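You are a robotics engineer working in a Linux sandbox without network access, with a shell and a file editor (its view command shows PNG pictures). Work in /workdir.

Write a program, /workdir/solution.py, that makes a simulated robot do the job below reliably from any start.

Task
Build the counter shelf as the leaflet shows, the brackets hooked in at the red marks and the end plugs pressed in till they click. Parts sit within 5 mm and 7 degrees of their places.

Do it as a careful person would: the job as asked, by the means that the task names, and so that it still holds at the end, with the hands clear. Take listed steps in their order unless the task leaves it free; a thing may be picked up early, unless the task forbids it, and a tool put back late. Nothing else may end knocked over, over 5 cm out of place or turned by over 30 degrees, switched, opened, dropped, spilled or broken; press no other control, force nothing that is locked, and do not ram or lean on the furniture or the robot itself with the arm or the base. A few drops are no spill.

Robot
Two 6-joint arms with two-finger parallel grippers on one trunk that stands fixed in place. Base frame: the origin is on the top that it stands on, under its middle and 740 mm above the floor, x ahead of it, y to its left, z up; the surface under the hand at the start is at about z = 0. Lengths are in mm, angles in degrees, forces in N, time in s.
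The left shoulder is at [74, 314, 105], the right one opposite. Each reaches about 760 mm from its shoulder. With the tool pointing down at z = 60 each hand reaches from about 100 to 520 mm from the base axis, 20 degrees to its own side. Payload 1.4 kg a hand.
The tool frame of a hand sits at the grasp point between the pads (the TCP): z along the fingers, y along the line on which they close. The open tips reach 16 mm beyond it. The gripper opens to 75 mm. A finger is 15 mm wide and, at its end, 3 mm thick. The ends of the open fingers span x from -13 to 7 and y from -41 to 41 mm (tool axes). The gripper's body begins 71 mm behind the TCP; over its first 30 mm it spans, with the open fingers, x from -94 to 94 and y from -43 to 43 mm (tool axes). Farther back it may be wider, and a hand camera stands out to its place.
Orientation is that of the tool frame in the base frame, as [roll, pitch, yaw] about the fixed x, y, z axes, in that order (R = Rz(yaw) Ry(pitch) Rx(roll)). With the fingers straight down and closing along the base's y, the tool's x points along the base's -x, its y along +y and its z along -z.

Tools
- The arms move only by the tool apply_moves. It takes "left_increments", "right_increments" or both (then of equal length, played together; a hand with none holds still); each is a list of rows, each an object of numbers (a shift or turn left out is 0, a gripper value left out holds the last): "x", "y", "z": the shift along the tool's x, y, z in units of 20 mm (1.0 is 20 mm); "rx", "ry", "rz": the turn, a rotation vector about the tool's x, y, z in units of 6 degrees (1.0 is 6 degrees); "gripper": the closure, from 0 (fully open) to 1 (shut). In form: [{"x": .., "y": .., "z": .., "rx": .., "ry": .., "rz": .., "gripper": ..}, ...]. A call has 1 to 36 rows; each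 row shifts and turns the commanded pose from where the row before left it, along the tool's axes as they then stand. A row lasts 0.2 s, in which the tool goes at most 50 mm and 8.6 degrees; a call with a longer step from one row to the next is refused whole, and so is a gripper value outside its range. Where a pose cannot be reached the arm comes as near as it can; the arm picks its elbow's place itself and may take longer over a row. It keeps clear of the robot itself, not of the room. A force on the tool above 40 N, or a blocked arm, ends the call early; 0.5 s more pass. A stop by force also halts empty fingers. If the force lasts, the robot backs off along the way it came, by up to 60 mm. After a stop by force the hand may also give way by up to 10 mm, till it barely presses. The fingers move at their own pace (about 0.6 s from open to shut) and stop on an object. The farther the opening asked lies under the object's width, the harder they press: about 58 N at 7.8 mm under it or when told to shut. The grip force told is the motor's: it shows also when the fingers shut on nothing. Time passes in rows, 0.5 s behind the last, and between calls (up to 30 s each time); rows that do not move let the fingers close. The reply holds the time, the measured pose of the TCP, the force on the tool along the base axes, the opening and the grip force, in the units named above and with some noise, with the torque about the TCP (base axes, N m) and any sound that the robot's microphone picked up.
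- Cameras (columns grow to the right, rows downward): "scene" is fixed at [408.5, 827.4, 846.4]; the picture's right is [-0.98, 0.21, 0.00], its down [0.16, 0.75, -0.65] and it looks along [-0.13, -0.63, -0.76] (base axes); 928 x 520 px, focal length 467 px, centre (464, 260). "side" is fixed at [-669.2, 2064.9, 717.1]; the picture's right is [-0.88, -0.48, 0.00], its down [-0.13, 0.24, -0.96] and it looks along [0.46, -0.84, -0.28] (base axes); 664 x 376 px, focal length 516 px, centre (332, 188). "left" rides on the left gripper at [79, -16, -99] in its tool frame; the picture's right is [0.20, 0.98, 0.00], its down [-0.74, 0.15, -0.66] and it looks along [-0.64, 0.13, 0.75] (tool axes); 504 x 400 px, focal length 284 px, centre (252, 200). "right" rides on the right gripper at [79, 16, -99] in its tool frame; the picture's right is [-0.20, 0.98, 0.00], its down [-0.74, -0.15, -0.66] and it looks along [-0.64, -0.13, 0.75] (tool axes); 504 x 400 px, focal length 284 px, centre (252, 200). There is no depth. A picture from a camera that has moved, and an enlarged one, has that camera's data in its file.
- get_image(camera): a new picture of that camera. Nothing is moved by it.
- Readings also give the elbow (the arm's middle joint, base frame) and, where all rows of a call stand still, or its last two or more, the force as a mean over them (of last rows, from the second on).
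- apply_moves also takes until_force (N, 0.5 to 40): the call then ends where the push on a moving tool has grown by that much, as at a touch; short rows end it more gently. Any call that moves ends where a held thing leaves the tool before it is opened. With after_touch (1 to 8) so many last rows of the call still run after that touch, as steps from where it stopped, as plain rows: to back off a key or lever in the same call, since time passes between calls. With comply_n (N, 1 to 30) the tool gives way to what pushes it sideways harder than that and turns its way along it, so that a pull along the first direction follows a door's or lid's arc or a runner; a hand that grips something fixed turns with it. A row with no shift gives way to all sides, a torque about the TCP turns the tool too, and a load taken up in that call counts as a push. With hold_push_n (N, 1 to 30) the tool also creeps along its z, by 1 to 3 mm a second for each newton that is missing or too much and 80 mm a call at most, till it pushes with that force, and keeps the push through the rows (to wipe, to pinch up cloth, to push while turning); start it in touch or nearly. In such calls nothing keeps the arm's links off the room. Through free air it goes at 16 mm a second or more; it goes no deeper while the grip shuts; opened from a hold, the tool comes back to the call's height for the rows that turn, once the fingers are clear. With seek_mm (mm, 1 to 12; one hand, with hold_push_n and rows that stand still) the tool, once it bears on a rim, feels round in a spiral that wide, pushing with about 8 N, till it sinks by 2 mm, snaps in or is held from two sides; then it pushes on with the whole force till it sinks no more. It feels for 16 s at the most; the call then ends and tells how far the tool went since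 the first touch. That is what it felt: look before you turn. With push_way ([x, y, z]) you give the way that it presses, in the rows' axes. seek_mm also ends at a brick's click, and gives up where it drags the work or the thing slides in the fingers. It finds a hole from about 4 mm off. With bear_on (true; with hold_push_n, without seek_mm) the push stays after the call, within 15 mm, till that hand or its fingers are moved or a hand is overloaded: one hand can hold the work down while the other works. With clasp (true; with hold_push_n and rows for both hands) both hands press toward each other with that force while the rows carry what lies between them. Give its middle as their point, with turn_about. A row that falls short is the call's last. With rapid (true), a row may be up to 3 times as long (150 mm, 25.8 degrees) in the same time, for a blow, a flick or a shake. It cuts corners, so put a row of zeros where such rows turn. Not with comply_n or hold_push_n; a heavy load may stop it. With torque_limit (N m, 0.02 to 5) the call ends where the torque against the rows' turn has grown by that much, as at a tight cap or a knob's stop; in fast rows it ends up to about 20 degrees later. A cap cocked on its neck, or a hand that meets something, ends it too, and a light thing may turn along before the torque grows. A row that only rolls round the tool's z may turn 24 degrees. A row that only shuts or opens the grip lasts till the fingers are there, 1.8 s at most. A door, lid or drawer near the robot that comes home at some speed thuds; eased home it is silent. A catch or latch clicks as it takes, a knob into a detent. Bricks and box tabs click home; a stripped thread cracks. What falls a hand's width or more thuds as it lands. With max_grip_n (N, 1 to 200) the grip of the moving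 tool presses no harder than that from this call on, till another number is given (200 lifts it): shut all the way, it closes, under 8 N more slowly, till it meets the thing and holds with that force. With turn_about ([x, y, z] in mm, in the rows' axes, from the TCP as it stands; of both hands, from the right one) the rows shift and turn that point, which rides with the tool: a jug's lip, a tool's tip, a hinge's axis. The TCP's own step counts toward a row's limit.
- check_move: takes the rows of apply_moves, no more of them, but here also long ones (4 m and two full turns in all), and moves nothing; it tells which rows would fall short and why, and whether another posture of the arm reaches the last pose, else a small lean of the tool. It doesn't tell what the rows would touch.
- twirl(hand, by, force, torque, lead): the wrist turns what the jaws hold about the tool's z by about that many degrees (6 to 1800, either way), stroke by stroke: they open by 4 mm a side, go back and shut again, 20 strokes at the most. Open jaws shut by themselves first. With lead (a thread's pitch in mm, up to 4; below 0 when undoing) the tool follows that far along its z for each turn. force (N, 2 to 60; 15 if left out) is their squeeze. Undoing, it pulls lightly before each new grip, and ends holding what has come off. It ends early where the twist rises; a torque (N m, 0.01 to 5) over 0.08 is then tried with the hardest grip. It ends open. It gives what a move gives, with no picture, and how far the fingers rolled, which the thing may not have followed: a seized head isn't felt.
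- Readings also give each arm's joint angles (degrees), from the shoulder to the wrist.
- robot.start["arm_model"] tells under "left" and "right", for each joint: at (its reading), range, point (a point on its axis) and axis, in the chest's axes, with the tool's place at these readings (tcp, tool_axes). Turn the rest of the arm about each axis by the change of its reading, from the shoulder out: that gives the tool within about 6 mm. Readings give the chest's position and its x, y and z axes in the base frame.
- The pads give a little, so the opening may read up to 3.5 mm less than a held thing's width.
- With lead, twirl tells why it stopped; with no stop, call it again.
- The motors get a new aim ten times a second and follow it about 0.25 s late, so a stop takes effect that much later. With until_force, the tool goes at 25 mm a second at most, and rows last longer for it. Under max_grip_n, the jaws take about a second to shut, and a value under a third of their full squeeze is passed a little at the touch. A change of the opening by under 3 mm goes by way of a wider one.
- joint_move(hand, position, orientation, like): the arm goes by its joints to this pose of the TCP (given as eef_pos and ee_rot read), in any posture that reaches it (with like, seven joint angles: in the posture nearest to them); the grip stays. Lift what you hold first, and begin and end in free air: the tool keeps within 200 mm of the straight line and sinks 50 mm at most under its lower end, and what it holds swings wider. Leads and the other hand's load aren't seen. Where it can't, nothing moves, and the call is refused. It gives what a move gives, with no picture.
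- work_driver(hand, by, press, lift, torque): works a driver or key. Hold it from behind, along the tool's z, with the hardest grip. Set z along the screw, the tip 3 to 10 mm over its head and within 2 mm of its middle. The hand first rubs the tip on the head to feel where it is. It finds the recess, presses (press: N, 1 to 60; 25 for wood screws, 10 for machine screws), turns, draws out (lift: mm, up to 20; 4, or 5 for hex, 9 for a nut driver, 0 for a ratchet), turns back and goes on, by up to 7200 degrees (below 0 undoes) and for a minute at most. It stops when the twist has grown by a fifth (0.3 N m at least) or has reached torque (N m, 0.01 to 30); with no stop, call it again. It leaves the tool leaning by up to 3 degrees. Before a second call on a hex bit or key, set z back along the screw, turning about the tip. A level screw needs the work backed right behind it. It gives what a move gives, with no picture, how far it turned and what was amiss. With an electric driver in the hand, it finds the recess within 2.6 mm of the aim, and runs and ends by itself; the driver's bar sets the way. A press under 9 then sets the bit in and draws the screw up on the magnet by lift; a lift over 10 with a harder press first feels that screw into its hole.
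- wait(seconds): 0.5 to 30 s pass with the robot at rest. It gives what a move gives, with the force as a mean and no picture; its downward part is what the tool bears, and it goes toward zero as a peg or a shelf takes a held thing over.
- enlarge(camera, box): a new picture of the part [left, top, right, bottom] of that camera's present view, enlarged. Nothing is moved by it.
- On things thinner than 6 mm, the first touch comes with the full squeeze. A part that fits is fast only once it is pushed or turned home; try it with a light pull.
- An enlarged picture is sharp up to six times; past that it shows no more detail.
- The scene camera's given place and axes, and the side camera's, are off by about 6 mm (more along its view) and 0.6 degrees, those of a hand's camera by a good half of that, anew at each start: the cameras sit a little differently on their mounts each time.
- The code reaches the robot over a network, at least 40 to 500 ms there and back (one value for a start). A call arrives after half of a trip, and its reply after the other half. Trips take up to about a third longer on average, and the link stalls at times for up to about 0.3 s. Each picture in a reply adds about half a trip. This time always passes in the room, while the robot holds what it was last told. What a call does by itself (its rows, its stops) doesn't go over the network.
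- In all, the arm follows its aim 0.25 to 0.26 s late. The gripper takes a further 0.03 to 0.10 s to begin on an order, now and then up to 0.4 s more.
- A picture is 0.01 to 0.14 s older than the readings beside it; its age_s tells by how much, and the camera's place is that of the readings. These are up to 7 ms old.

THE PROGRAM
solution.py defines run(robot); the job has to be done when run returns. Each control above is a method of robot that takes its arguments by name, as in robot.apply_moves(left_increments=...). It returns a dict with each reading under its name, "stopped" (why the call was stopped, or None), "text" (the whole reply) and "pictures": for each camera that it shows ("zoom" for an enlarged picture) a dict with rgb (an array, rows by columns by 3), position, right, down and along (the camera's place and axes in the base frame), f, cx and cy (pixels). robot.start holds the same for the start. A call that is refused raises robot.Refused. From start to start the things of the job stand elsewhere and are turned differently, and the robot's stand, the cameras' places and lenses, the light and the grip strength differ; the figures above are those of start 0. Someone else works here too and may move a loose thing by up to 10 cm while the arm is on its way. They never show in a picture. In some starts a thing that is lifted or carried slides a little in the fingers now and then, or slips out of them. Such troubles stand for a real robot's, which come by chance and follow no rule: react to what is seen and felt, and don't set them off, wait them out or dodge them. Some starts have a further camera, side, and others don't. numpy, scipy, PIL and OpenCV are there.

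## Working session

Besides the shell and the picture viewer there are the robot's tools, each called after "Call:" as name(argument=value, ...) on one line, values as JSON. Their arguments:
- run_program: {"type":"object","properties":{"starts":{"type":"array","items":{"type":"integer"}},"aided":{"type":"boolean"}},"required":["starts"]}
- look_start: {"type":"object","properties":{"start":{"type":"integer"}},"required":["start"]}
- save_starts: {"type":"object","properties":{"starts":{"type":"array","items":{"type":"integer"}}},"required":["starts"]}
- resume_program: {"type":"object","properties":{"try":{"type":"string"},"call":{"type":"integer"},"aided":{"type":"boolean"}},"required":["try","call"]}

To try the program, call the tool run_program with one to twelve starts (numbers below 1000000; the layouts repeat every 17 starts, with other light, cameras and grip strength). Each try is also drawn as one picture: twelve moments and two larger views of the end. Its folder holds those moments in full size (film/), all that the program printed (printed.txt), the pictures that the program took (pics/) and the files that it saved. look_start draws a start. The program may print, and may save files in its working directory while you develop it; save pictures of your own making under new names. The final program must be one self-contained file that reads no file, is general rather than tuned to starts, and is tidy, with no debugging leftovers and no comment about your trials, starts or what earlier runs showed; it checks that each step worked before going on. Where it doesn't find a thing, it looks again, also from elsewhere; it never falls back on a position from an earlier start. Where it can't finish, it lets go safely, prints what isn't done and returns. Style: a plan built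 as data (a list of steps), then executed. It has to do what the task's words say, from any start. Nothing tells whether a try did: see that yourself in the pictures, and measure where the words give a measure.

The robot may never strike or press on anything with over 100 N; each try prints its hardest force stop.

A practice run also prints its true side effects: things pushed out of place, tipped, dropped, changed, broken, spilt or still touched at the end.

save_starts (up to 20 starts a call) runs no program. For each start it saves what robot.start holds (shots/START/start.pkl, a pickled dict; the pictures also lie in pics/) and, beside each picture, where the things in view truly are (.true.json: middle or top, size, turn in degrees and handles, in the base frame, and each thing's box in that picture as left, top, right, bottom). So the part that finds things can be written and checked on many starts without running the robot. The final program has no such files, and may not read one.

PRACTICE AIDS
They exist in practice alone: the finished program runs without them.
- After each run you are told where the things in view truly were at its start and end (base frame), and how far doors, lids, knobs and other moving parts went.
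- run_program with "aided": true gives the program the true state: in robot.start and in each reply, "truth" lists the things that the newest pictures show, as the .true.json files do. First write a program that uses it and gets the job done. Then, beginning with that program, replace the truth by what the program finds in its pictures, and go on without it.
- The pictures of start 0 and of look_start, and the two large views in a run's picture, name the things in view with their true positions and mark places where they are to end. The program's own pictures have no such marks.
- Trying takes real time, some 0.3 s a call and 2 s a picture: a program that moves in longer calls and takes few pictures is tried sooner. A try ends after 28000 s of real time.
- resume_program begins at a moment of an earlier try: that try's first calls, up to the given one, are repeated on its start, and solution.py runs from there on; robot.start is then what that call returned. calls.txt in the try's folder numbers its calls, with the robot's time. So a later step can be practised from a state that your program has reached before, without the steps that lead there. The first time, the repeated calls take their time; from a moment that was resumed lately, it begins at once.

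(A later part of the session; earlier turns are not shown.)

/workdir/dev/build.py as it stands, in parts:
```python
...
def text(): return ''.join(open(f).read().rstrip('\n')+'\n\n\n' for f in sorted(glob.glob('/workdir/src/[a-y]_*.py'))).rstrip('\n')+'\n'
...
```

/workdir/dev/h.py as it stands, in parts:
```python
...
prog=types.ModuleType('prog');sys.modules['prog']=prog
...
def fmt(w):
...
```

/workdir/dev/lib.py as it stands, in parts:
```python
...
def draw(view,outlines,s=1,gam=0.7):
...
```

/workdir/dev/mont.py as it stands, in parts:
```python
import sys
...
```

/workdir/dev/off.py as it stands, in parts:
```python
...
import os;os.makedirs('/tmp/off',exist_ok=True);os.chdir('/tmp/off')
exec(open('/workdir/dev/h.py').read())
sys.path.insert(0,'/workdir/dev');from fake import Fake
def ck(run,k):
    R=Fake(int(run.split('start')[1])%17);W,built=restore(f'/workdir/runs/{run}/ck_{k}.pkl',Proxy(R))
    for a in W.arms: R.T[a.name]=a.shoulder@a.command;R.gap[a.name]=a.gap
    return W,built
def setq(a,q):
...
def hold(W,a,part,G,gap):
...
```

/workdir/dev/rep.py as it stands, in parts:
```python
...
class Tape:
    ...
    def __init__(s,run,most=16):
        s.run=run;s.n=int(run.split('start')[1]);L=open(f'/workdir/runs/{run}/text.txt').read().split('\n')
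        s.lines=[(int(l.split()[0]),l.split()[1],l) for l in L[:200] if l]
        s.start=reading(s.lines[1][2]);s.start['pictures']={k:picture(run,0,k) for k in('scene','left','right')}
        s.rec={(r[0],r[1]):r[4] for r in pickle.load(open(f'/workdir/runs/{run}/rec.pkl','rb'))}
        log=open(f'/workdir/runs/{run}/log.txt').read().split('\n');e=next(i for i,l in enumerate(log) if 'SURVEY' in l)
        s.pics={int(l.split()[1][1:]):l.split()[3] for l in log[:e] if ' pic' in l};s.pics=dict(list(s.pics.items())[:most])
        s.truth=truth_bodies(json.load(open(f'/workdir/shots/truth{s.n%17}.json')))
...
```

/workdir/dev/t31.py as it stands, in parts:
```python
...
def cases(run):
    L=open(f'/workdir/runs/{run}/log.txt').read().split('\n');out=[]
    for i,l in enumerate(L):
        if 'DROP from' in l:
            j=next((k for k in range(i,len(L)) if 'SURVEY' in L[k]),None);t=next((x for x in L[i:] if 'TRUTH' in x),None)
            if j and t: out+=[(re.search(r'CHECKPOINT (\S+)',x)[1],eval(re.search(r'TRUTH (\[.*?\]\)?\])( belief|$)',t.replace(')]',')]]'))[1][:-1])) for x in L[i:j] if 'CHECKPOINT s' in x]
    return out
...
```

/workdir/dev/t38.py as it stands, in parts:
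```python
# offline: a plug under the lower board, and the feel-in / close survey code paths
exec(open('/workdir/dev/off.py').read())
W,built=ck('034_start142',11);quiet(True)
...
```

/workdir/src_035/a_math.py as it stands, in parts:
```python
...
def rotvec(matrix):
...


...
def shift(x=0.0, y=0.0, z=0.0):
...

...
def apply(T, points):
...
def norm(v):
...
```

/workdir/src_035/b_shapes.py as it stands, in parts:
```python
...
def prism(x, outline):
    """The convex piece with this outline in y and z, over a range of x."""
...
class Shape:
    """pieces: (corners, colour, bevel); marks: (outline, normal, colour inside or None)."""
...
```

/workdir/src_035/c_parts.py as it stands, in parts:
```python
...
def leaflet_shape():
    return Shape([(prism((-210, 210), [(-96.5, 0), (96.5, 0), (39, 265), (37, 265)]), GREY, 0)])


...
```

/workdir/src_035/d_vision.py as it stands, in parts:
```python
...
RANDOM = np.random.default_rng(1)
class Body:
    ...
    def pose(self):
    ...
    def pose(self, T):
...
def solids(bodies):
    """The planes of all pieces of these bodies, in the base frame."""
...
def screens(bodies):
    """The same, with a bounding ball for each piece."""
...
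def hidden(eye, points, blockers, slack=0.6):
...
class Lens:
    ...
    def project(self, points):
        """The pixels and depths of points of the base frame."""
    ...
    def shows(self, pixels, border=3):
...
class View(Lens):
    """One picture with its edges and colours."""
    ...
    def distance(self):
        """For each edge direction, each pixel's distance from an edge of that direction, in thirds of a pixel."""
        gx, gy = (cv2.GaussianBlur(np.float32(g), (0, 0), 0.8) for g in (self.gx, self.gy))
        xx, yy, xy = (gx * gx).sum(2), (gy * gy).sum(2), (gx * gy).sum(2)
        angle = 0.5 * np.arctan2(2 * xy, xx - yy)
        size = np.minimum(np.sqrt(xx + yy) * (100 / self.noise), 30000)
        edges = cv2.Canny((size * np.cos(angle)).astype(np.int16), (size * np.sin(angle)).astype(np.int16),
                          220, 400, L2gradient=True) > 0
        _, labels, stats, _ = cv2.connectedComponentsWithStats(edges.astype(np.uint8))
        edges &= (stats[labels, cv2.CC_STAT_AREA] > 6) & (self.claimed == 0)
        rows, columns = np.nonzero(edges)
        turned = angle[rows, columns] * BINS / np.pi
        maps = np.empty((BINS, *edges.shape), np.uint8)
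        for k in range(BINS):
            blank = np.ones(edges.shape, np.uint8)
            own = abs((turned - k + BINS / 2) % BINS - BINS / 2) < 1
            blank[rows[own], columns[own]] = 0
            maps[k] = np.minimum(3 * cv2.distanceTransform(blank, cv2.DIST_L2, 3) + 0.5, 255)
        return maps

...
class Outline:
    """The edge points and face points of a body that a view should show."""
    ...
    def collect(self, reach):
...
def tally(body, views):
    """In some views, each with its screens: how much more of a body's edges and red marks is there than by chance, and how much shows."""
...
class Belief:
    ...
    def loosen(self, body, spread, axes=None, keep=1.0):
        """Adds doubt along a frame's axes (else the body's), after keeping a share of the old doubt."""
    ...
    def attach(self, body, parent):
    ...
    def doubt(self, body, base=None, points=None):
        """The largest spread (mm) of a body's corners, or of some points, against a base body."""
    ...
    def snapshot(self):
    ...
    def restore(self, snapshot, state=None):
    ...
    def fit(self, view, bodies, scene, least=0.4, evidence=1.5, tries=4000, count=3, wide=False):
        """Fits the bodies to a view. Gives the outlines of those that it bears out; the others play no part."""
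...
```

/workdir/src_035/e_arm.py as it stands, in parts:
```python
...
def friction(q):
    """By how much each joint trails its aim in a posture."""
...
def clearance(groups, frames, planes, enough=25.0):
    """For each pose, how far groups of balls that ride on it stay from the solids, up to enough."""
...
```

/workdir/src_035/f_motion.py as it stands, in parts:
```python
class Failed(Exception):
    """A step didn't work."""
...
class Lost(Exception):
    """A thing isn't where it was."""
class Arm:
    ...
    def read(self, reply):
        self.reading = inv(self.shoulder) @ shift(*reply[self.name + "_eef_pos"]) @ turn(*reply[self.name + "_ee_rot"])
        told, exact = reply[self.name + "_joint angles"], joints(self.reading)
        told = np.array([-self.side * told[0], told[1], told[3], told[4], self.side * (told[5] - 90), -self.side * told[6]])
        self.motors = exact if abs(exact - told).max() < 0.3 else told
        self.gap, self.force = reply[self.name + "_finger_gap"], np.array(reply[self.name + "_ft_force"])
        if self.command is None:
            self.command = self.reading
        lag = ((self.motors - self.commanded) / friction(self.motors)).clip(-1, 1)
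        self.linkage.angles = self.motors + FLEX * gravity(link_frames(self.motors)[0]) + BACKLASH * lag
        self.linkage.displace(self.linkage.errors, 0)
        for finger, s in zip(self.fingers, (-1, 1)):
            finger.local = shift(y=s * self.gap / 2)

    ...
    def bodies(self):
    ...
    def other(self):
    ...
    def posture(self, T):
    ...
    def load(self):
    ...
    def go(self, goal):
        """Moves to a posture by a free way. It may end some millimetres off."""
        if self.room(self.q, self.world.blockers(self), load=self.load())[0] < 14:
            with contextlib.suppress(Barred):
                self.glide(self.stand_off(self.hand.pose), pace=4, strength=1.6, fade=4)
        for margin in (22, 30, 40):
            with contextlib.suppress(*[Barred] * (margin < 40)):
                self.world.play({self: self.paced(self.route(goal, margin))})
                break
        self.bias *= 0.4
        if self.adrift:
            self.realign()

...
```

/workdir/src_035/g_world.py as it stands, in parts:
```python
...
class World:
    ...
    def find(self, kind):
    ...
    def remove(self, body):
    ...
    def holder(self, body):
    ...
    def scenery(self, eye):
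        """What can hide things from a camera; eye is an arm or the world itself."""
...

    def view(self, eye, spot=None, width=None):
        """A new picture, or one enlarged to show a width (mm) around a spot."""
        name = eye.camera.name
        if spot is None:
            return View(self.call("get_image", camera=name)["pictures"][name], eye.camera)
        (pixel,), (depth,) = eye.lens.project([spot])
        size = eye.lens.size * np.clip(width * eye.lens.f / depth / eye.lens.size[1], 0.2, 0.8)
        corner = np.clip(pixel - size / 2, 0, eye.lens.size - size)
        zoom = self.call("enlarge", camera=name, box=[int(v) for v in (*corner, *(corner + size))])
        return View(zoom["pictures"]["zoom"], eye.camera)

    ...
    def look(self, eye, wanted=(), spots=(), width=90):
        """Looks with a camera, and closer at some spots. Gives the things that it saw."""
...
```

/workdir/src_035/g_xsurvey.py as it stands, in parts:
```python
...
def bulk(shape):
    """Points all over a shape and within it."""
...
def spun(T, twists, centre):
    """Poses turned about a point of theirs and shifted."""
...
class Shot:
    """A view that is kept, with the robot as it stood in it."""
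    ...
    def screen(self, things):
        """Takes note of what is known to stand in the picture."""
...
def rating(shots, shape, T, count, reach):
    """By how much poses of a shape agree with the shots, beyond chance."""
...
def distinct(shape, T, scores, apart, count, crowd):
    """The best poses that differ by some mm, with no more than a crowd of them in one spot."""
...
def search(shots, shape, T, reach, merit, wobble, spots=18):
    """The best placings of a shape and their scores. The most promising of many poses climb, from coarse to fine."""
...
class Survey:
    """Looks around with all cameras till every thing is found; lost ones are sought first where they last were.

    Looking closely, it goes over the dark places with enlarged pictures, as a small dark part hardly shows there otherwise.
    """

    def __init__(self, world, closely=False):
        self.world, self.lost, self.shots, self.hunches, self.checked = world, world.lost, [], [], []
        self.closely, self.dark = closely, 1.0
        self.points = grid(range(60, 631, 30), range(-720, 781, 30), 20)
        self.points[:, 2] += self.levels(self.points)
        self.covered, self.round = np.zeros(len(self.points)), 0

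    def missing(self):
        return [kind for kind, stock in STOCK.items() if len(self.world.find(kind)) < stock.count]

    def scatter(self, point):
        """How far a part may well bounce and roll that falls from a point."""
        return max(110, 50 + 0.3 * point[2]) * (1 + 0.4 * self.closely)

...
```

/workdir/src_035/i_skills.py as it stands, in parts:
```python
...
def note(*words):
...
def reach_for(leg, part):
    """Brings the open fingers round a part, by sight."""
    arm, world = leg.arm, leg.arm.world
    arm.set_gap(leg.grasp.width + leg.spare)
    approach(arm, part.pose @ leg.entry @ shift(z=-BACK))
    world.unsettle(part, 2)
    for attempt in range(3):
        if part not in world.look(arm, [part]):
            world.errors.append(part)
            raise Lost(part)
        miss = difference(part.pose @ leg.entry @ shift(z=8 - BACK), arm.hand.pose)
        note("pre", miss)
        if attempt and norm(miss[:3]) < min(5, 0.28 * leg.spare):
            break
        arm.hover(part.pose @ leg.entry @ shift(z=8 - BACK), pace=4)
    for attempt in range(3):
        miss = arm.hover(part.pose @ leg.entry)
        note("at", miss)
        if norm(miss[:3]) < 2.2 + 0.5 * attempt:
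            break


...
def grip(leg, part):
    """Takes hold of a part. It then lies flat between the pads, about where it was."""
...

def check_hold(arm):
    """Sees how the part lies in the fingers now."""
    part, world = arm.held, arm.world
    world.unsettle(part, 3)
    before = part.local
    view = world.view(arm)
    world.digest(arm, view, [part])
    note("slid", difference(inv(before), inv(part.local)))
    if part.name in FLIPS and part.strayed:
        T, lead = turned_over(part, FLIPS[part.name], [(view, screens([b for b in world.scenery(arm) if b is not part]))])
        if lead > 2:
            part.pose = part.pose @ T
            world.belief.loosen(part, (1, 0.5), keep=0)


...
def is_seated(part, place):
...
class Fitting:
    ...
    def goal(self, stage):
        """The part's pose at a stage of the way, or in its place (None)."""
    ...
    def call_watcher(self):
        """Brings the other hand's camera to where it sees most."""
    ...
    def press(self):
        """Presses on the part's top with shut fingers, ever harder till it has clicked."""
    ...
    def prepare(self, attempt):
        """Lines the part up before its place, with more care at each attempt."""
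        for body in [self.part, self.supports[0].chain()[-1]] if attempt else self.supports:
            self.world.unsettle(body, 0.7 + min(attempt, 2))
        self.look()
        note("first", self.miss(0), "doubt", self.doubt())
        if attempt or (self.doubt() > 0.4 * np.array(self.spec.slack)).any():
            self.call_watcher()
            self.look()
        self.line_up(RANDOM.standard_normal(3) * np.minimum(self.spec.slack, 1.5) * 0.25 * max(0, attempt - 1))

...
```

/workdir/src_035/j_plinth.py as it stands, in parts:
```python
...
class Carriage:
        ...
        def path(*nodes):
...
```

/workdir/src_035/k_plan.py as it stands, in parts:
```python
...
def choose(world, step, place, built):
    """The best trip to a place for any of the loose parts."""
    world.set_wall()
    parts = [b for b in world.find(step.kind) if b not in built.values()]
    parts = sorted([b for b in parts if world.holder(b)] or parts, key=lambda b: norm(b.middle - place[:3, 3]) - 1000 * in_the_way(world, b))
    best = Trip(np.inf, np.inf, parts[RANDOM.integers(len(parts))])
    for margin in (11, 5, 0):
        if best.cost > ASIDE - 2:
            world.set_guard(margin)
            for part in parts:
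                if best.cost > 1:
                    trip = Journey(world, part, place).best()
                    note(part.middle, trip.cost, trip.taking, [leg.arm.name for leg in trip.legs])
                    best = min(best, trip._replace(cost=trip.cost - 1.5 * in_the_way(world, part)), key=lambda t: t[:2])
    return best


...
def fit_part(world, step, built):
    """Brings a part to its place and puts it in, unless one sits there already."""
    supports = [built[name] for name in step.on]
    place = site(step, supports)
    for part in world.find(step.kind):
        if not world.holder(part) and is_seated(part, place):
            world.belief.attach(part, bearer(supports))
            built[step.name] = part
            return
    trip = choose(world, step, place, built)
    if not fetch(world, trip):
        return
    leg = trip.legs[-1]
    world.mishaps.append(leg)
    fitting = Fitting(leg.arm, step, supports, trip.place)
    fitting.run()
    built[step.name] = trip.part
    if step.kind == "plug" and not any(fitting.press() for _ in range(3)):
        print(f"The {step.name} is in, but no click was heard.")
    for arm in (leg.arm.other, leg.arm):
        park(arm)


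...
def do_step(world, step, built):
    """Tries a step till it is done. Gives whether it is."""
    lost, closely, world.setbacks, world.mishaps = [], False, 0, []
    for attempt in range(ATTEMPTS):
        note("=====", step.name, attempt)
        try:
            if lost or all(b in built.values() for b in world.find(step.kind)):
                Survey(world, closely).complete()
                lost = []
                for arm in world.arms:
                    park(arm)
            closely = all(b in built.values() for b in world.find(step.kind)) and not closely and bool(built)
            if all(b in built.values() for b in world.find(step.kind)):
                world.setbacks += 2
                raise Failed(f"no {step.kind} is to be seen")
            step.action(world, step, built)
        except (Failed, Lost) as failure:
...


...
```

```bash
cd /workdir; export OMP_NUM_THREADS=1; cat > /tmp/rp1.py <<'E'
import sys;sys.path.insert(0,'/workdir/dev'); from rp import rep
rep('d_vis','maps[k] = np.minimum(3 * cv2.distanceTransform(blank, cv2.DIST_L2, 3) + 0.5, 255)','maps[k] = 3 * np.minimum(cv2.distanceTransform(blank, cv2.DIST_L2, 3), 84.7) + 0.5')
rep('f_mot','''        self.bias *= 0.4
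        if self.adrift:''','''        self.bias *= 0.4
        if self.adrift or (abs(self.motors - self.commanded) > 1.5 + 2 * friction(self.motors)).any():''')
rep('i_sk','''def check_hold(arm):
''','''def find_in_hand(arm, view):
    """Tries all the ways in which the held plug may lie between the pads, as it looks much the same from each side."""
    part, world, count = arm.held, arm.world, 15000
    scene = [b for b in world.scenery(arm) if b is not part]
    shot, views = Shot(view, arm.fingers), [(view, screens(scene))]
    shot.screen([])
    across = [axis for axis, width in [(2, 24)] + [grip[:2] for grip in PARTS["plug"].grips] if abs(arm.gap + 0.8 - width) < 2.5]
    faces = np.array([pose(rotation=R) for R in Rotation.create_group("O").as_matrix() if abs(R[1]).argmax() in across or not across])
    twists = np.zeros((count, 6))
    twists[:, [0, 2]] = RANDOM.normal(apply(part.local, part.centre)[[0, 2]], 4.5, (count, 2))
    twists[:, 4] = RANDOM.uniform(-45, 45, count)
    T = arm.hand.pose @ spun(RANDOM.choice(faces, count) @ shift(*-part.centre), twists, part.centre)
    start, best = world.belief.snapshot(), (tally(part, views)[0] + LEAD, world.belief.snapshot())
    scores = [best[0] - LEAD]
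    for guess in T[distinct(part.shape, T, rating([shot], part.shape, T, 70, 1.2), 4, 5, 5)]:
        world.belief.restore(start)
        part.pose = guess
        world.belief.loosen(part, (1, 0.2, 1, 0.3, 3, 0.3), arm.hand.pose, keep=0)
        world.belief.fit(view, [part], scene + [part], tries=1000, count=1)
        scores.append(tally(part, views)[0])
        best = max(best, (scores[-1], world.belief.snapshot()), key=lambda b: b[0])
    world.belief.restore(best[1])
    note("in hand", np.array(scores))


LEAD = 1.0


def check_hold(arm):
''')
E
python3 /tmp/rp1.py; sed -n 311,372p src/d_vision.py
cat > dev/t39.py <<'E'
exec(open('/workdir/dev/off.py').read())
import re as RE
out=[];os.makedirs('/tmp/ih',exist_ok=True)
for f in glob.glob('/tmp/ih/*'): os.remove(f)
for run in sys.argv[1:]:
    d='/workdir/runs/'+run
    if not os.path.exists(d+'/ck_11.pkl'): continue
    W,built=ck(run,11);R=pickle.load(open(d+'/rec.pkl','rb'));L=open(d+'/log.txt').read().split('\n');TX={int(l.split()[0]):l for l in open(d+'/text.txt')}
    for i,l in enumerate(L):
        m=RE.search(r'c(\d+) +pic(\d+) (left|right)',L[i-1]) if ' slid ' in l else None
        if not m: continue
        c,p,name=int(m[1]),int(m[2]),m[3]
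        nxt=[r for r in R if r[0]>c and r[1]==name][:1]
        if not nxt or nxt[0][2]!='plug': continue
        a=W.arms[name=='right'];k=c
        while name+'_finger_gap' not in TX[k]: k-=1
        gap=float(RE.search(name+r'_finger_gap: ([\d.]+)',TX[k])[1])
        P=pickle.load(open(f'{d}/o/{p:03}.pkl','rb'));rgb=cv2.imread(f'{d}/o/{p:03}r.jpg')[:,:,::-1]
        q=a.posture(P['C']@inv(a.camera.local)@inv(a.hand.local));setq(a,q);setq(a.other,a.other.rest)
        part=W.find('plug')[0];mine=[T for n,T in P['b'] if n=='plug' and norm(T[:3,3]-a.hand.pose[:3,3])<40]
        hold(W,a,part,inv(nxt[0][7]),gap)
        W.belief.loosen(part,(1,.2,1,.3,2,.3),a.hand.pose,keep=0)
        view=View(dict(f=P['f'],cx=P['c'][0]+.5,cy=P['c'][1]+.5,rgb=rgb),a.camera)
        W.belief.fit(view,[part],W.scenery(a))
        b0=part.local.copy();im0=draw(view,[Outline(view,part,screens(W.scenery(a)))]) if 0 else None
        got=[];prog.note=lambda *w:got.append(w);t=time.process_time();prog.find_in_hand(a,view)
        D=inv(b0)@part.local;ang=np.degrees(np.arccos(np.clip(D[2,2],-1,1)))
        print(run,p,gap,fmt(got[-1][1]),f'tilt {ang:.0f} shift {norm(apply(D,part.centre)-part.centre):.1f} {time.process_time()-t:.1f}s')
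        if ang>10:
            o=Outline(view,part,screens(W.scenery(a)));o.collect(5);im=draw(view,[o]);u,v=view.project([part.middle])[0][0].astype(int)
            cv2.imwrite(f'/tmp/ih/{run[-3:]}_{p}.png',cv2.resize(im[max(0,v-60):v+60,u-60:u+60,::-1],None,fx=2.5,fy=2.5))
        a.held=None;part.parent=None
E
(python3 dev/t39.py 035_start15{3,4,5,6,8} 034_start14{0,1,2} > /tmp/o1 2>&1 ; cat /tmp/o1)
```

```text
class Belief:
    """The joint uncertainty of all bodies. Each has six freedoms, in mm and degrees."""

    def __init__(self):
        self.bodies, self.cov = [], np.zeros((0, 0))

    def own(self, body):
        k = 6 * self.bodies.index(body)
        return slice(k, k + 6)

    def loosen(self, body, spread, axes=None, keep=1.0):
        """Adds doubt along a frame's axes (else the body's), after keeping a share of the old doubt."""
        if body not in self.bodies:
            self.bodies.append(body)
            self.cov = np.pad(self.cov, (0, 6))
        own = self.own(body)
        root = np.eye(6) if axes is None else np.linalg.solve(body.screws(), screws(axes))
        root = root * np.repeat(spread, 6 // len(spread))
        self.cov[own] *= keep
        self.cov[:, own] *= keep
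        self.cov[own, own] += root @ root.T

    def forget(self, body):
        if body in self.bodies:
            self.cov = np.delete(np.delete(self.cov, self.own(body), 0), self.own(body), 1)
            self.bodies.remove(body)

    def screws(self, body, base):
        """How a body moves against a base body, or the room, with all the freedoms."""
        S = np.zeros((6, len(self.cov)))
        own, other = set(body.chain()), set(base.chain() if base else [])
        for link in (own ^ other).intersection(self.bodies):
            S[:, self.own(link)] = link.screws() * (1 if link in own else -1)
        return S

    def attach(self, body, parent):
        A = np.eye(len(self.cov))
        A[self.own(body)] = np.linalg.solve(body.screws(), self.screws(body, parent))
        self.cov = A @ self.cov @ A.T
        T, body.parent = body.pose, parent
        body.pose = T

    def doubt(self, body, base=None, points=None):
        """The largest spread (mm) of a body's corners, or of some points, against a base body."""
        J = sway(apply(body.pose, body.shape.corners[::3] if points is None else points)) @ self.screws(body, base)
        return float(np.sqrt(((J @ self.cov) * J).sum((1, 2)).max()))

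    def spreads(self, body, base, points):
        """The largest spread of a body's points against a base body, along each of the body's axes."""
        J = body.pose[:3, :3].T @ sway(apply(body.pose, points)) @ self.screws(body, base)
        return np.sqrt(((J @ self.cov) * J).sum(2).max(0))

    def snapshot(self):
        return [b.setting for b in self.bodies], self.cov.copy()

    def restore(self, snapshot, state=None):
        settings, self.cov = snapshot[0], snapshot[1].copy()
        state = np.zeros(len(self.cov)) if state is None else state
        for body, setting, twist in zip(self.bodies, settings, state.reshape(-1, 6)):
            body.displace(setting, twist)

    def solve(self, start, state, outlines, slacks):
035_start153 395 25.0 [1.3 1.6 1.9 1.6 1.4 1.0] tilt 0 shift 0.0 0.1s
035_start153 413 19.0 [0.3 0.9 0.6 0.7 0.5 0.4] tilt 0 shift 0.0 0.1s
035_start153 414 19.0 [0.2 0.8 0.8 0.8 0.2 0.4] tilt 0 shift 0.0 0.2s
035_start153 426 19.2 [-0.1 2.2 -0.5 0.3 1.6 0.4] tilt 133 shift 6.2 0.2s
035_start153 427 19.2 [0.3 1.1 0.6 0.2 0.4 1.3] tilt 0 shift 0.0 0.2s
035_start153 432 24.7 [2.3 1.5 2.3 2.2 2.0 1.9] tilt 0 shift 0.0 0.1s
035_start153 433 24.7 [2.5 2.2 2.5 2.3 2.2 2.6] tilt 0 shift 0.0 0.1s
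035_start154 353 19.2 [1.1 0.5 0.4 -0.0 0.4 0.2] tilt 0 shift 0.0 0.2s
035_start154 354 19.2 [1.3 0.8 0.9 0.4 0.3 0.4] tilt 0 shift 0.0 0.2s
035_start154 358 24.8 [2.3 2.4 2.1 2.5 1.8 1.6] tilt 0 shift 0.0 0.1s
035_start154 386 18.9 [0.9 1.3 1.3 1.3 1.0 1.2] tilt 0 shift 0.0 0.2s
035_start154 387 18.9 [0.9 1.0 1.3 1.2 -0.1 1.2] tilt 0 shift 0.0 0.1s
035_start154 391 24.8 [1.3 1.7 1.8 1.0 1.2 1.3] tilt 0 shift 0.0 0.1s
035_start154 392 24.8 [2.4 1.6 2.0 2.1 1.9 2.2] tilt 0 shift 0.0 0.1s
035_start155 353 25.1 [1.3 1.8 1.2 1.1 1.4 1.4] tilt 0 shift 0.0 0.1s
035_start155 384 25.0 [-0.0 0.7 -1.0 0.5 -1.3 -0.9] tilt 0 shift 0.0 0.2s
035_start155 385 25.0 [0.9 0.7 0.9 -0.9 -0.3 1.1] tilt 0 shift 0.0 0.1s
035_start155 389 24.8 [0.1 -0.5 -0.9 -0.1 0.8 -0.7] tilt 0 shift 0.0 0.2s
035_start155 390 24.8 [1.6 1.5 -0.3 0.3 -1.3 0.1] tilt 0 shift 0.0 0.2s
035_start155 510 24.8 [-0.2 1.4 0.7 1.4 1.5 1.6] tilt 114 shift 9.2 0.2s
035_start155 511 24.8 [-1.0 0.3 0.9 -0.5 1.2 1.4] tilt 109 shift 9.7 0.2s
035_start155 516 25.0 [0.3 4.2 3.8 4.5 2.9 1.3] tilt 86 shift 7.7 0.2s
035_start155 517 25.0 [-0.3 4.2 4.0 3.9 3.6 1.7] tilt 98 shift 8.7 0.2s
035_start156 334 25.0 [1.3 1.2 -0.2 -0.5 0.9 1.1] tilt 0 shift 0.0 0.2s
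035_start156 335 25.0 [1.6 1.0 1.5 0.8 1.5 -0.4] tilt 0 shift 0.0 0.2s
035_start156 340 24.8 [1.2 0.2 1.6 -0.7 1.3 1.6] tilt 0 shift 0.0 0.2s
035_start156 355 19.0 [-0.1 1.2 1.0 1.2 0.2 0.9] tilt 51 shift 8.1 0.2s
035_start156 356 19.0 [-0.7 1.4 1.5 -0.2 1.7 0.6] tilt 131 shift 7.1 0.2s
035_start156 360 24.8 [2.7 2.5 2.6 2.1 2.9 2.1] tilt 0 shift 0.0 0.2s
035_start156 361 24.8 [2.6 2.0 2.9 2.9 2.2 3.0] tilt 0 shift 0.0 0.2s
035_start156 386 25.0 [-1.0 1.0 -1.6 0.5 1.1 -1.4] tilt 52 shift 3.6 0.2s
035_start156 387 25.0 [-0.9 1.4 0.1 0.1 0.7 -1.1] tilt 51 shift 4.2 0.2s
035_start156 412 25.2 [3.1 1.6 2.2 1.6 2.4 3.2] tilt 0 shift 0.0 0.2s
035_start156 413 25.0 [1.7 2.2 0.4 1.7 1.3 2.0] tilt 0 shift 0.0 0.2s
035_start158 403 25.5 [0.3 1.1 1.6 1.0 2.0 1.4] tilt 42 shift 6.1 0.2s
035_start158 404 24.9 [-0.6 0.7 1.0 1.1 0.5 1.2] tilt 66 shift 5.5 0.2s
035_start158 408 24.9 [2.4 2.2 2.1 2.1 1.7 -0.0] tilt 0 shift 0.0 0.2s
035_start158 409 24.9 [2.2 2.0 2.2 2.4 2.3 2.1] tilt 0 shift 0.0 0.2s
035_start158 430 25.2 [1.5 1.6 1.3 1.5 1.4 1.2] tilt 0 shift 0.0 0.2s
035_start158 431 24.9 [1.5 1.5 1.1 1.1 1.5 1.2] tilt 0 shift 0.0 0.2s
035_start158 435 24.9 [1.6 1.7 1.7 1.1 1.1 1.7] tilt 0 shift 0.0 0.2s
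035_start158 436 24.9 [1.3 1.2 1.3 1.2 1.3 1.6] tilt 0 shift 0.0 0.2s
034_start140 394 24.6 [2.9 2.3 2.2 2.3 1.8 2.4] tilt 0 shift 0.0 0.2s
034_start140 395 24.6 [2.3 2.4 2.1 1.9 2.3 2.8] tilt 0 shift 0.0 0.2s
034_start140 428 26.2 [0.3 0.7 0.1 0.5 1.1 -0.5] tilt 0 shift 0.0 0.2s
034_start140 432 18.9 [2.3 1.7 2.0 1.3 -0.4 1.8] tilt 0 shift 0.0 0.2s
034_start140 433 18.9 [1.7 1.7 -0.7 1.5 1.8 1.6] tilt 0 shift 0.0 0.2s
034_start140 475 18.9 [2.3 3.0 2.9 2.4 2.5 2.2] tilt 0 shift 0.0 0.2s
034_start140 486 18.9 [0.0 0.8 1.7 0.2 0.3 0.2] tilt 158 shift 12.4 0.2s
034_start140 487 18.9 [-0.2 0.8 0.7 -0.2 -0.4 0.3] tilt 81 shift 6.0 0.2s
034_start140 504 19.2 [0.1 -0.3 0.2 -0.6 0.2 0.3] tilt 0 shift 0.0 0.2s
034_start140 505 19.2 [1.3 -0.2 1.1 -0.5 1.3 0.2] tilt 0 shift 0.0 0.2s
034_start140 509 18.9 [1.1 -1.4 0.0 -1.9 -0.3 -0.5] tilt 0 shift 0.0 0.2s
034_start140 510 18.9 [1.5 1.9 1.7 1.4 2.1 0.3] tilt 0 shift 0.0 0.2s
034_start141 413 25.1 [0.6 -0.9 0.9 0.1 0.1 -1.5] tilt 0 shift 0.0 0.2s
034_start141 414 25.1 [0.8 0.8 1.7 1.4 1.2 0.7] tilt 0 shift 0.0 0.2s
034_start141 447 25.1 [0.3 -0.2 0.5 0.2 -1.2 0.3] tilt 0 shift 0.0 0.2s
034_start141 448 25.1 [0.5 0.5 0.0 -1.0 0.5 0.6] tilt 0 shift 0.0 0.2s
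034_start141 452 24.9 [1.9 2.8 2.3 2.3 2.4 2.4] tilt 0 shift 0.0 0.2s
034_start141 453 24.9 [2.5 1.7 2.0 1.7 2.4 2.3] tilt 0 shift 0.0 0.2s
034_start142 634 19.2 [0.9 0.7 1.3 0.7 0.5 1.4] tilt 0 shift 0.0 0.2s
034_start142 635 18.9 [0.7 0.1 0.0 -0.2 -0.2 -2.1] tilt 0 shift 0.0 0.2s
```

```bash
cd /workdir; python3 dev/mont.py 5 0 1 /tmp/ih/*.png
```

```text
(no output)
```

View /workdir/v/m.png

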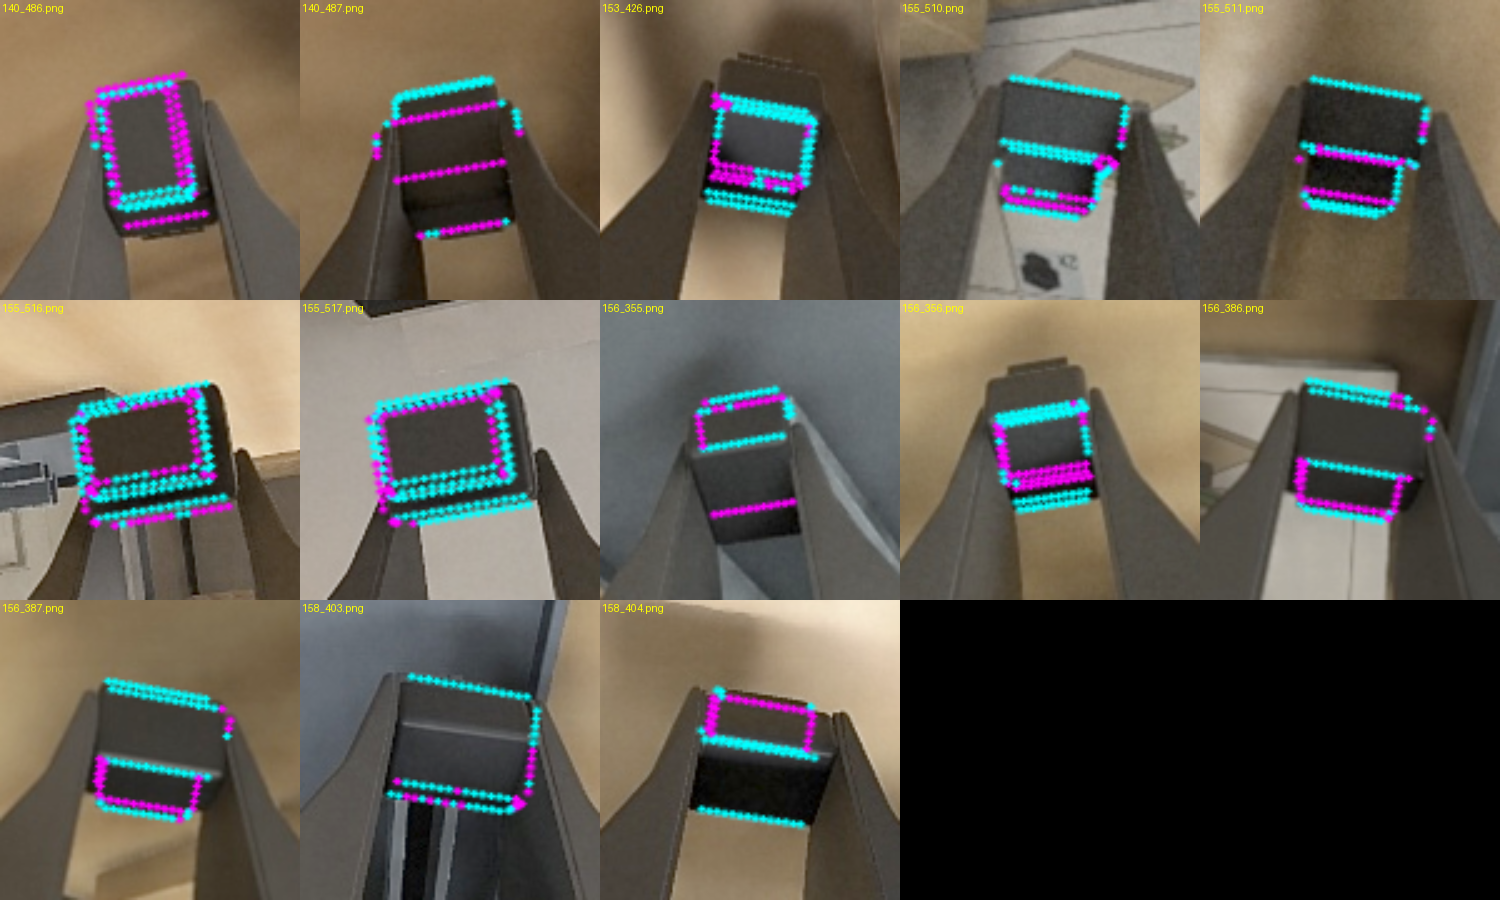

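```bash
cd /workdir; export OMP_NUM_THREADS=1; cat > /tmp/rp1.py <<'E'
import re
s=open('/workdir/src/i_skills.py').read()
a=s.index('def find_in_hand');b=s.index('def check_hold')
s=s[:a]+'''def refit_plug(arm, views):
    """Tries all the ways in which a plug may lie between the pads, as it looks much the same from each side."""
    part, belief, count = arm.held, arm.world.belief, 15000
    scene = [b for b in arm.world.scenery(arm) if b is not part]
    shots, screened = [Shot(view, arm.bodies[:1] + arm.fingers) for view in views], [(view, screens(scene)) for view in views]
    for shot in shots:
        shot.screen([])
    across = [axis for axis, width, *_ in [(2, 24), *PARTS["plug"].grips] if abs(arm.gap + 0.8 - width) < 2.5]
    faces = np.array([pose(rotation=R) for R in Rotation.create_group("O").as_matrix() if abs(R[1]).argmax() in across or not across])
    twists = np.zeros((count, 6))
    twists[:, [0, 2]], twists[:, 4] = RANDOM.normal(apply(part.local, part.centre)[[0, 2]], 4.5, (count, 2)), RANDOM.uniform(-45, 45, count)
    T = arm.hand.pose @ spun(RANDOM.choice(faces, count) @ shift(*-part.centre), twists, part.centre)
    start = belief.snapshot()
    fits = [(tally(part, screened)[0] + 2.5, start)]
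    for guess in T[distinct(part.shape, T, rating(shots, part.shape, T, 70, 1.5), 4, 6, 6)]:
        part.pose = guess
        belief.loosen(part, (1, 0.2, 1, 0.3, 3, 0.3), arm.hand.pose, keep=0)
        for view in views:
            belief.fit(view, [part], scene + [part], tries=1000, count=1)
        fits.append((tally(part, screened)[0], belief.snapshot()))
        belief.restore(start)
    belief.restore(max(fits, key=lambda fit: fit[0])[1])
    note("in hand", np.array([fit[0] for fit in fits]))


'''+s[b:]
open('/workdir/src/i_skills.py','w').write(s)
E
python3 /tmp/rp1.py
cat > dev/t39.py <<'E'
exec(open('/workdir/dev/off.py').read())
import re as RE
out=[];os.makedirs('/tmp/ih',exist_ok=True)
for f in glob.glob('/tmp/ih/*'): os.remove(f)
for run in sys.argv[1:]:
    d='/workdir/runs/'+run
    if not os.path.exists(d+'/ck_11.pkl'): continue
    W,built=ck(run,11);R=pickle.load(open(d+'/rec.pkl','rb'));L=open(d+'/log.txt').read().split('\n');TX={int(l.split()[0]):l for l in open(d+'/text.txt')}
    for i,l in enumerate(L):
        if ' watcher True' not in l: continue
        ms=[]
        for x in L[i+1:]:
            m=RE.search(r'c(\d+) +pic(\d+) (left|right|scene)',x)
            if m: ms.append((int(m[1]),int(m[2]),m[3]))
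            elif ' mv ' in x: break
        if len(ms)<4: continue
        c=ms[0][0];name=[m for m in ms if m[2] not in(ms[0][2],'scene')][0][2]
        nxt=[r for r in R if r[0]>c and r[1]==name][:1]
        if not nxt or nxt[0][2]!='plug': continue
        a=W.arms[name=='right'];k=c
        while name+'_finger_gap' not in TX[k]: k-=1
        gap=float(RE.search(name+r'_finger_gap: ([\d.]+)',TX[k])[1]);views=[]
        for e in (a.other,a):
            p=[m[1] for m in ms if m[2]==e.name][-1]
            P=pickle.load(open(f'{d}/o/{p:03}.pkl','rb'));rgb=cv2.imread(f'{d}/o/{p:03}r.jpg')[:,:,::-1]
            setq(e,e.posture(P['C']@inv(e.camera.local)@inv(e.hand.local)))
            views.append(View(dict(f=P['f'],cx=P['c'][0]+.5,cy=P['c'][1]+.5,rgb=rgb),e.camera))
        part=W.find('plug')[0]
        hold(W,a,part,inv(nxt[0][7]),gap)
        W.belief.loosen(part,(1,.2,1,.3,2,.3),a.hand.pose,keep=0)
        st=W.belief.snapshot();W.belief.cov*=0.1
        for view in views: W.belief.fit(view,[part],W.scenery(a))
        b0=part.local.copy()
        got=[];prog.note=lambda *w:got.append(w);t=time.process_time();prog.refit_plug(a,views)
        D=inv(b0)@part.local;ang=np.degrees(np.arccos(np.clip(D[2,2],-1,1)))
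        print(run,p,gap,fmt(got[-1][1]),f'tilt {ang:.0f} shift {norm(apply(D,part.centre)-part.centre):.1f} {time.process_time()-t:.1f}s')
        for j,view in enumerate(views) if ang>10 else ():
            o=Outline(view,part,screens(W.scenery(a)));o.collect(5);im=draw(view,[o])
            cv2.imwrite(f'/tmp/ih/{run[-3:]}_{p}_{j}.png',im[:,:,::-1])
        W.belief.restore(st);a.held=None;part.parent=None
E
(python3 dev/t39.py $(cd runs; ls -d 035* 034*) > /tmp/o1 2>&1 ; cat /tmp/o1)
```

```text
034_start137 396 25.1 [8.0 5.7 6.1 5.5 4.3 5.3 1.2] tilt 0 shift 0.0 0.4s
034_start140 440 18.9 [6.9 4.3 4.7 4.6 3.0 2.8 0.3] tilt 0 shift 0.0 0.4s
034_start140 517 18.9 [6.8 4.7 4.8 2.7 2.5 0.1 0.2] tilt 0 shift 0.0 0.5s
034_start141 421 25.1 [7.7 5.3 5.5 2.8 2.5 5.5 3.8] tilt 0 shift 0.0 0.4s
034_start141 460 24.9 [11.8 7.9 7.0 6.9 2.1 9.3 6.9] tilt 0 shift 0.0 0.4s
034_start144 435 24.9 [11.7 9.7 10.5 10.5 8.1 7.5 8.0] tilt 0 shift 0.0 0.5s
034_start144 458 24.9 [10.3 7.9 7.4 7.1 7.3 6.6 1.2] tilt 0 shift 0.0 0.4s
034_start145 400 24.9 [10.4 7.7 8.1 7.3 7.9 7.9 7.1] tilt 0 shift 0.0 0.4s
034_start145 443 25.1 [9.0 6.6 6.4 6.1 6.2 7.0 4.2] tilt 0 shift 0.0 0.4s
034_start146 497 25.0 [8.0 6.0 5.9 4.7 3.9 1.1 5.9] tilt 0 shift 0.0 0.4s
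034_start148 510 24.8 [10.3 8.2 7.8 7.0 7.6 7.2 8.3] tilt 0 shift 0.0 0.4s
034_start150 520 24.8 [9.7 7.7 7.6 4.4 4.4 7.4 7.4] tilt 0 shift 0.0 0.4s
034_start150 570 18.8 [8.5 6.0 6.0 2.9 5.8 3.0 0.9] tilt 0 shift 0.0 0.4s
034_start152 319 24.8 [7.2 4.6 4.7 2.6 3.2 6.4 2.1] tilt 0 shift 0.0 0.4s
035_start153 440 24.7 [10.0 6.7 7.7 7.0 7.6 6.5 2.1] tilt 0 shift 0.0 0.4s
035_start154 399 24.8 [10.3 7.9 7.7 2.3 4.1 8.1 -0.5] tilt 0 shift 0.0 0.4s
035_start155 397 24.6 [8.4 6.0 5.6 6.0 1.1 2.9 1.3] tilt 0 shift 0.0 0.4s
035_start155 523 25.0 [-1.0 1.7 1.0 9.0 0.7 7.3 7.9] tilt 97 shift 13.7 0.4s
035_start156 368 24.8 [10.4 7.5 7.7 8.0 7.4 7.4 7.1] tilt 0 shift 0.0 0.4s
035_start158 415 24.9 [9.4 7.7 7.0 4.0 7.8 4.2 7.9] tilt 0 shift 0.0 0.4s
035_start162 436 24.8 [9.0 6.3 6.3 6.5 6.8 3.7 2.8] tilt 0 shift 0.0 0.4s
035_start166 411 24.8 [9.9 5.9 6.9 6.8 7.2 7.2 6.9] tilt 0 shift 0.0 0.5s
035_start166 444 24.8 [6.5 4.9 4.0 2.0 4.7 4.7 -1.0] tilt 0 shift 0.0 0.4s
035_start166 478 24.8 [8.1 5.4 4.8 3.0 4.9 5.1 0.8] tilt 0 shift 0.0 0.5s
035_start166 511 24.7 [8.2 4.8 5.1 3.2 1.3 1.4 3.1] tilt 0 shift 0.0 0.4s
035_start166 548 24.7 [9.2 7.0 6.8 5.6 6.9 6.6 4.8] tilt 0 shift 0.0 0.5s
```

```bash
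cd /workdir; export OMP_NUM_THREADS=1; cat > /tmp/rp1.py <<'E'
import sys;sys.path.insert(0,'/workdir/dev'); from rp import rep
rep('i_sk','''def refit_plug(arm, views):
    """Tries all the ways in which a plug may lie between the pads, as it looks much the same from each side."""
    part, belief, count = arm.held, arm.world.belief, 15000
''','''def refit_plug(arm):
    """With both hands' cameras, tries all the ways in which a plug may lie between the pads: it is much alike on all sides."""
    part, belief, count = arm.held, arm.world.belief, 15000
    views = [arm.world.view(eye, part.middle, 90) for eye in (arm.other, arm)]
''','''        if attempt or (self.doubt() > 0.4 * np.array(self.spec.slack)).any():
            self.call_watcher()
            self.look()
''','''        if attempt or self.part.name == "plug" or (self.doubt() > 0.4 * np.array(self.spec.slack)).any():
            self.call_watcher()
            self.look()
        if self.part.name == "plug" and self.arm.other in self.eyes:
            refit_plug(self.arm)
        if norm(rotvec(inv(self.goal(0)) @ self.part.pose)) > 30:
            raise Failed(f"the {self.step.name} lies askew in the fingers")
''','''        if part not in world.look(arm, [part]):
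            world.errors.append(part)
''','''        if part not in world.look(arm, [part]) and (world.in_sight(arm, part) or world.errors.count(part) % 2):
            world.errors.append(part)
''')
rep('g_wo','''    def view(self, eye, spot=None, width=None):
''','''    def in_sight(self, eye, body):
        """Whether most of a body ought to show in a camera's pictures."""
        points, hiding = apply(body.pose, body.shape.skin[:60]), screens([b for b in self.scenery(eye) if b is not body])
        return (eye.lens.shows(eye.lens.project(points)[0]) & ~hidden(eye.camera.pose[:3, 3], points, hiding)).mean() > 0.45

    def view(self, eye, spot=None, width=None):
''')
rep('c_pa','''    return Shape([(prism((-210, 210), [(-96.5, 0), (96.5, 0), (39, 265), (37, 265)]), GREY, 0)])
''','''    """A folded card that stands like a tent."""
    return Shape([(prism((-210, 210), [(96.5 * s, 0), (88 * s, 0), (38, 248), (38, 265)]), GREY, 0) for s in (-1, 1)])
''')
rep('g_xs','''    Looking closely, it goes over the dark places with enlarged pictures, as a small dark part hardly shows there otherwise.
    """

    def __init__(self, world, closely=False):
''','''    After each one that was in vain it seeks farther afield, and every second time it goes over the dark places with
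    enlarged pictures, as a small dark part hardly shows there otherwise.
    """

    def __init__(self, world, vain=0):
''','self.closely, self.dark = closely, 1.0','self.closely, self.reach, self.dark = vain % 2, 1.4 ** vain, 1.0','* (1 + 0.4 * self.closely)','* self.reach')
rep('k_pl','''    parts = sorted([b for b in parts if world.holder(b)] or parts, key=''','''    there = [b for b in parts if clearance(bulk(b.shape), place, solids([b]))[0] < 0]
    parts = sorted([b for b in parts if world.holder(b)] or there or parts, key=''',
'''    for part in world.find(step.kind):
        if not world.holder(part) and is_seated(part, place):
''','''    for part in world.find(step.kind):
        if not world.holder(part) and is_seated(part, place) and (world.clicked or step.kind != "plug"):
''','''    built[step.name] = trip.part
    if step.kind == "plug" and not any(fitting.press() for _ in range(3)):
        print(f"The {step.name} is in, but no click was heard.")
''','''    if step.kind == "plug" and not any(fitting.press() for _ in range(3)):
        world.belief.attach(trip.part, None)
        raise Lost(trip.part)
    built[step.name] = trip.part
''','''    lost, closely, world.setbacks, world.mishaps = [], False, 0, []
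''','''    lost, vain, world.setbacks, world.mishaps, world.clicked = [], 0, 0, [], False
''','Survey(world, closely)','Survey(world, vain * bool(built))','''            closely = all(b in built.values() for b in world.find(step.kind)) and not closely and bool(built)
            if all(b in built.values() for b in world.find(step.kind)):
                world.setbacks += 2
''','''            if all(b in built.values() for b in world.find(step.kind)):
                vain, world.setbacks = vain + 1, world.setbacks + 2
''')
E
python3 /tmp/rp1.py; cat src/h_grasps.py | sed -n '/^class Drags/,$p'; grep -n "^def ease" -A32 src/h_grasps.py
```

```text
class Drags:
    """Ways to bring a part that lies in a bad place into the open with shut fingertips, set on its top or behind it."""

    def __init__(self, world, part):
        self.world, self.part = world, part
        self.blockers = {arm: world.blockers(arm, [part, *arm.other.bodies]) for arm in world.arms}
        things = [b for b in world.things if b is not part]
        others = solids([world.room, world.guard, *(arm.links[0] for arm in world.arms), *things])
        ways = np.arange(0, 261, 4)[:, None, None] * np.array([turn(z=angle)[:3, 0] for angle in range(0, 360, 5)])
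        room = clearance(shell(part.shape), shifts(ways + (0, 0, 2.5)) @ part.pose, others, 30.0).reshape(ways.shape[:2])
        free = (np.minimum.accumulate(room) > min(room[0, 0], 1) - 1.5) & (norm(ways) > 15)
        outside = world.beyond(apply(part.pose, part.shape.corners) + ways[:, :, None]).max(2)
        free &= outside <= max(0, outside[0, 0])
        index = cheapest(-room[free] / 120, 50)
        self.ways = ways[free][index]
        self.ends = shifts(self.ways) @ part.pose
        if len(index) and apply(part.pose, part.shape.corners)[:, 2].max() > np.ptp(part.shape.corners, axis=0).min() + 12:
            low = [b for b in things if apply(b.pose, b.shape.corners)[:, 2].min() < part.middle[2]]
            self.ends = settled(part.shape, self.ends, [b for b in low if b.name != "upright"] + [world.plates])
        self.costs = np.minimum([self.pick_cost(T) for T in self.ends], 4) + norm(self.ways) / 800 - room[free][index] / 300

    def pick_cost(self, T):
        """What it would cost to take the part at a pose."""
        holds, costs = holds_on(Body(self.part.name, self.part.shape, T)), []
        weakness = 0.7 * (1 - holds.firmness) + norm(rotvec(np.linalg.solve(holds.entry, holds.pose))) / 25
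        for arm in self.world.arms:
            within = (arm.leeway(arm.posture(T @ holds.entry)) > 3) & ((T @ holds.entry)[:, 2, 2] < 0.2)
            index = np.concatenate([cheapest(cost_of(within & (holds.rough == rough)) + 0.2 * weakness, 40) for rough in (False, True)])
            if len(index):
                tools = Grasp(T @ holds.entry[index], (holds.width + holds.gape)[index])
                easy = ease(arm, tools, lift_stations(np.eye(4)), self.blockers[arm])
                costs += list(cost_of(easy) + stretch(arm, tools.pose) + weakness[index])
        return min(costs, default=np.inf)

    def touches(self, way, count=900):
        """Poses of the tool that would move the part along a way, the push at each, and what they cost."""
        shape, T, ahead = self.part.shape, self.part.pose, unit(way)
        points, normals = apply(T, shape.skin), shape.skin_normal @ T[:3, :3].T
        levers, behind = points - apply(T, shape.skin.mean(0)), normals @ ahead < -0.65
        top = (normals[:, 2] > 0.6) & (normals @ ahead < 0.75) & ~behind
        costs = abs(np.cross(levers, ahead)[:, 2]) / 20 + np.where(top, abs(levers @ ahead - 0.3 * (levers @ ahead).max()) / 25 + 0.3, 0)
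        k = RANDOM.choice(np.concatenate([cheapest(cost_of(kind) + costs, 12) for kind in (top, behind)]), count)
        spots = points[k] - np.outer(behind[k], 11 * ahead + (0, 0, 3))
        leans = RANDOM.standard_normal((count, 3)) * RANDOM.choice((0.5, 0.5, 1.3), (count, 1)) * (1, 1, 0)
        tools = frame(spots, leans - (0, 0, 1), RANDOM.standard_normal((count, 3))) @ shift(z=-16)
        room = [clearance(self.world.arms[0].hand_balls(0), tools @ shift(z=-back), solids([self.part])) for back in (5, 15, BACK)]
        return tools, -4 * normals[k] * top[k, None], costs[k] + cost_of(np.min(room, 0) > 0) + tools[:, 2, 2]

    def best(self, below):
        """The arm, its tool in the part's frame, its push, the way and the part's pose after it, for the drag that leaves the
        cheapest pick; or None."""
        for k in cheapest(np.where(self.costs < below, 3 * self.costs, np.inf), 50):
            way, (tools, pushes, costs) = self.ways[k], self.touches(self.ways[k])
            stations = [(shift(*share * way), 0, back) for share, back in ((0, BACK), (0, 0), (0.33, 0), (0.67, 0), (1, 0), (1, BACK))]
            costs = costs + [cost_of(ease(arm, Grasp(tools, 0 * pushes[:, 0]), stations, self.blockers[arm])) + stretch(arm, tools)
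                             for arm in self.world.arms]
            if costs.min() < np.inf:
                side, j = np.unravel_index(costs.argmin(), costs.shape)
                return self.world.arms[side], inv(self.part.pose) @ tools[j], pushes[j], way, self.ends[k]
73:def ease(arm, holds, stations, blockers, swerve=0):
74-    """For each hold, how easy the hardest station is, from 0 (impossible) to 1.
75-
76-    A station is (the part's pose, the extra opening, how far the hand stands back); swerve: the degrees by which a joint may
77-    fall short as the hand backs away.
78-    """
79-    q = np.array([arm.posture(T @ holds.pose @ shift(z=-back)) for T, _, back in stations])
80-    slack = (arm.leeway(q) + [[swerve * back / BACK] for _, _, back in stations]).min(0)
81-    room = np.where(slack > 2.5, 25.0, 0)
82-    for postures, (_, spare, back) in zip(q, stations):
83-        for width in np.unique(holds.width):
84-            part = np.nonzero((room > 1) & (holds.width == width))[0]
85-            if len(part):
86-                here = arm.room(postures[part], blockers, min(75, width + spare))
87-                room[part] = np.minimum(room[part], here - (2 if back == BACK else 0))
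88-    easy = 0.65 * np.minimum(1, np.sqrt(abs(room) / 12)) + 0.35 * np.minimum(1, slack / 14)
89-    return np.where(room > 1, easy * np.minimum(1, slack / 8), 0)
90-
91-
92-def stretch(arm, tools):
93-    """What it costs to have the hand far out, or close to the other shoulder."""
94-    out = norm(tools[..., :2, 3] - arm.shoulder[:2, 3])
95-    near = norm(tools[..., :3, 3] - 166 * tools[..., :3, 2] - arm.other.shoulder[:3, 3])
96-    return np.clip((out - 480) / 100, 0, 1.5) + np.clip((290 - near) / 80, 0, 2)
97-
98-
99-def grip_stations(T, spare=SPARE):
100-    return [(T, spare, back) for back in (0, BACK / 2, BACK)]
101-
102-
103-def way_in(kind, place):
104-    """The part's poses on its way to its place."""
105-    return [place @ shift(*offset) for offset, _, _ in PARTS[kind].way]
```

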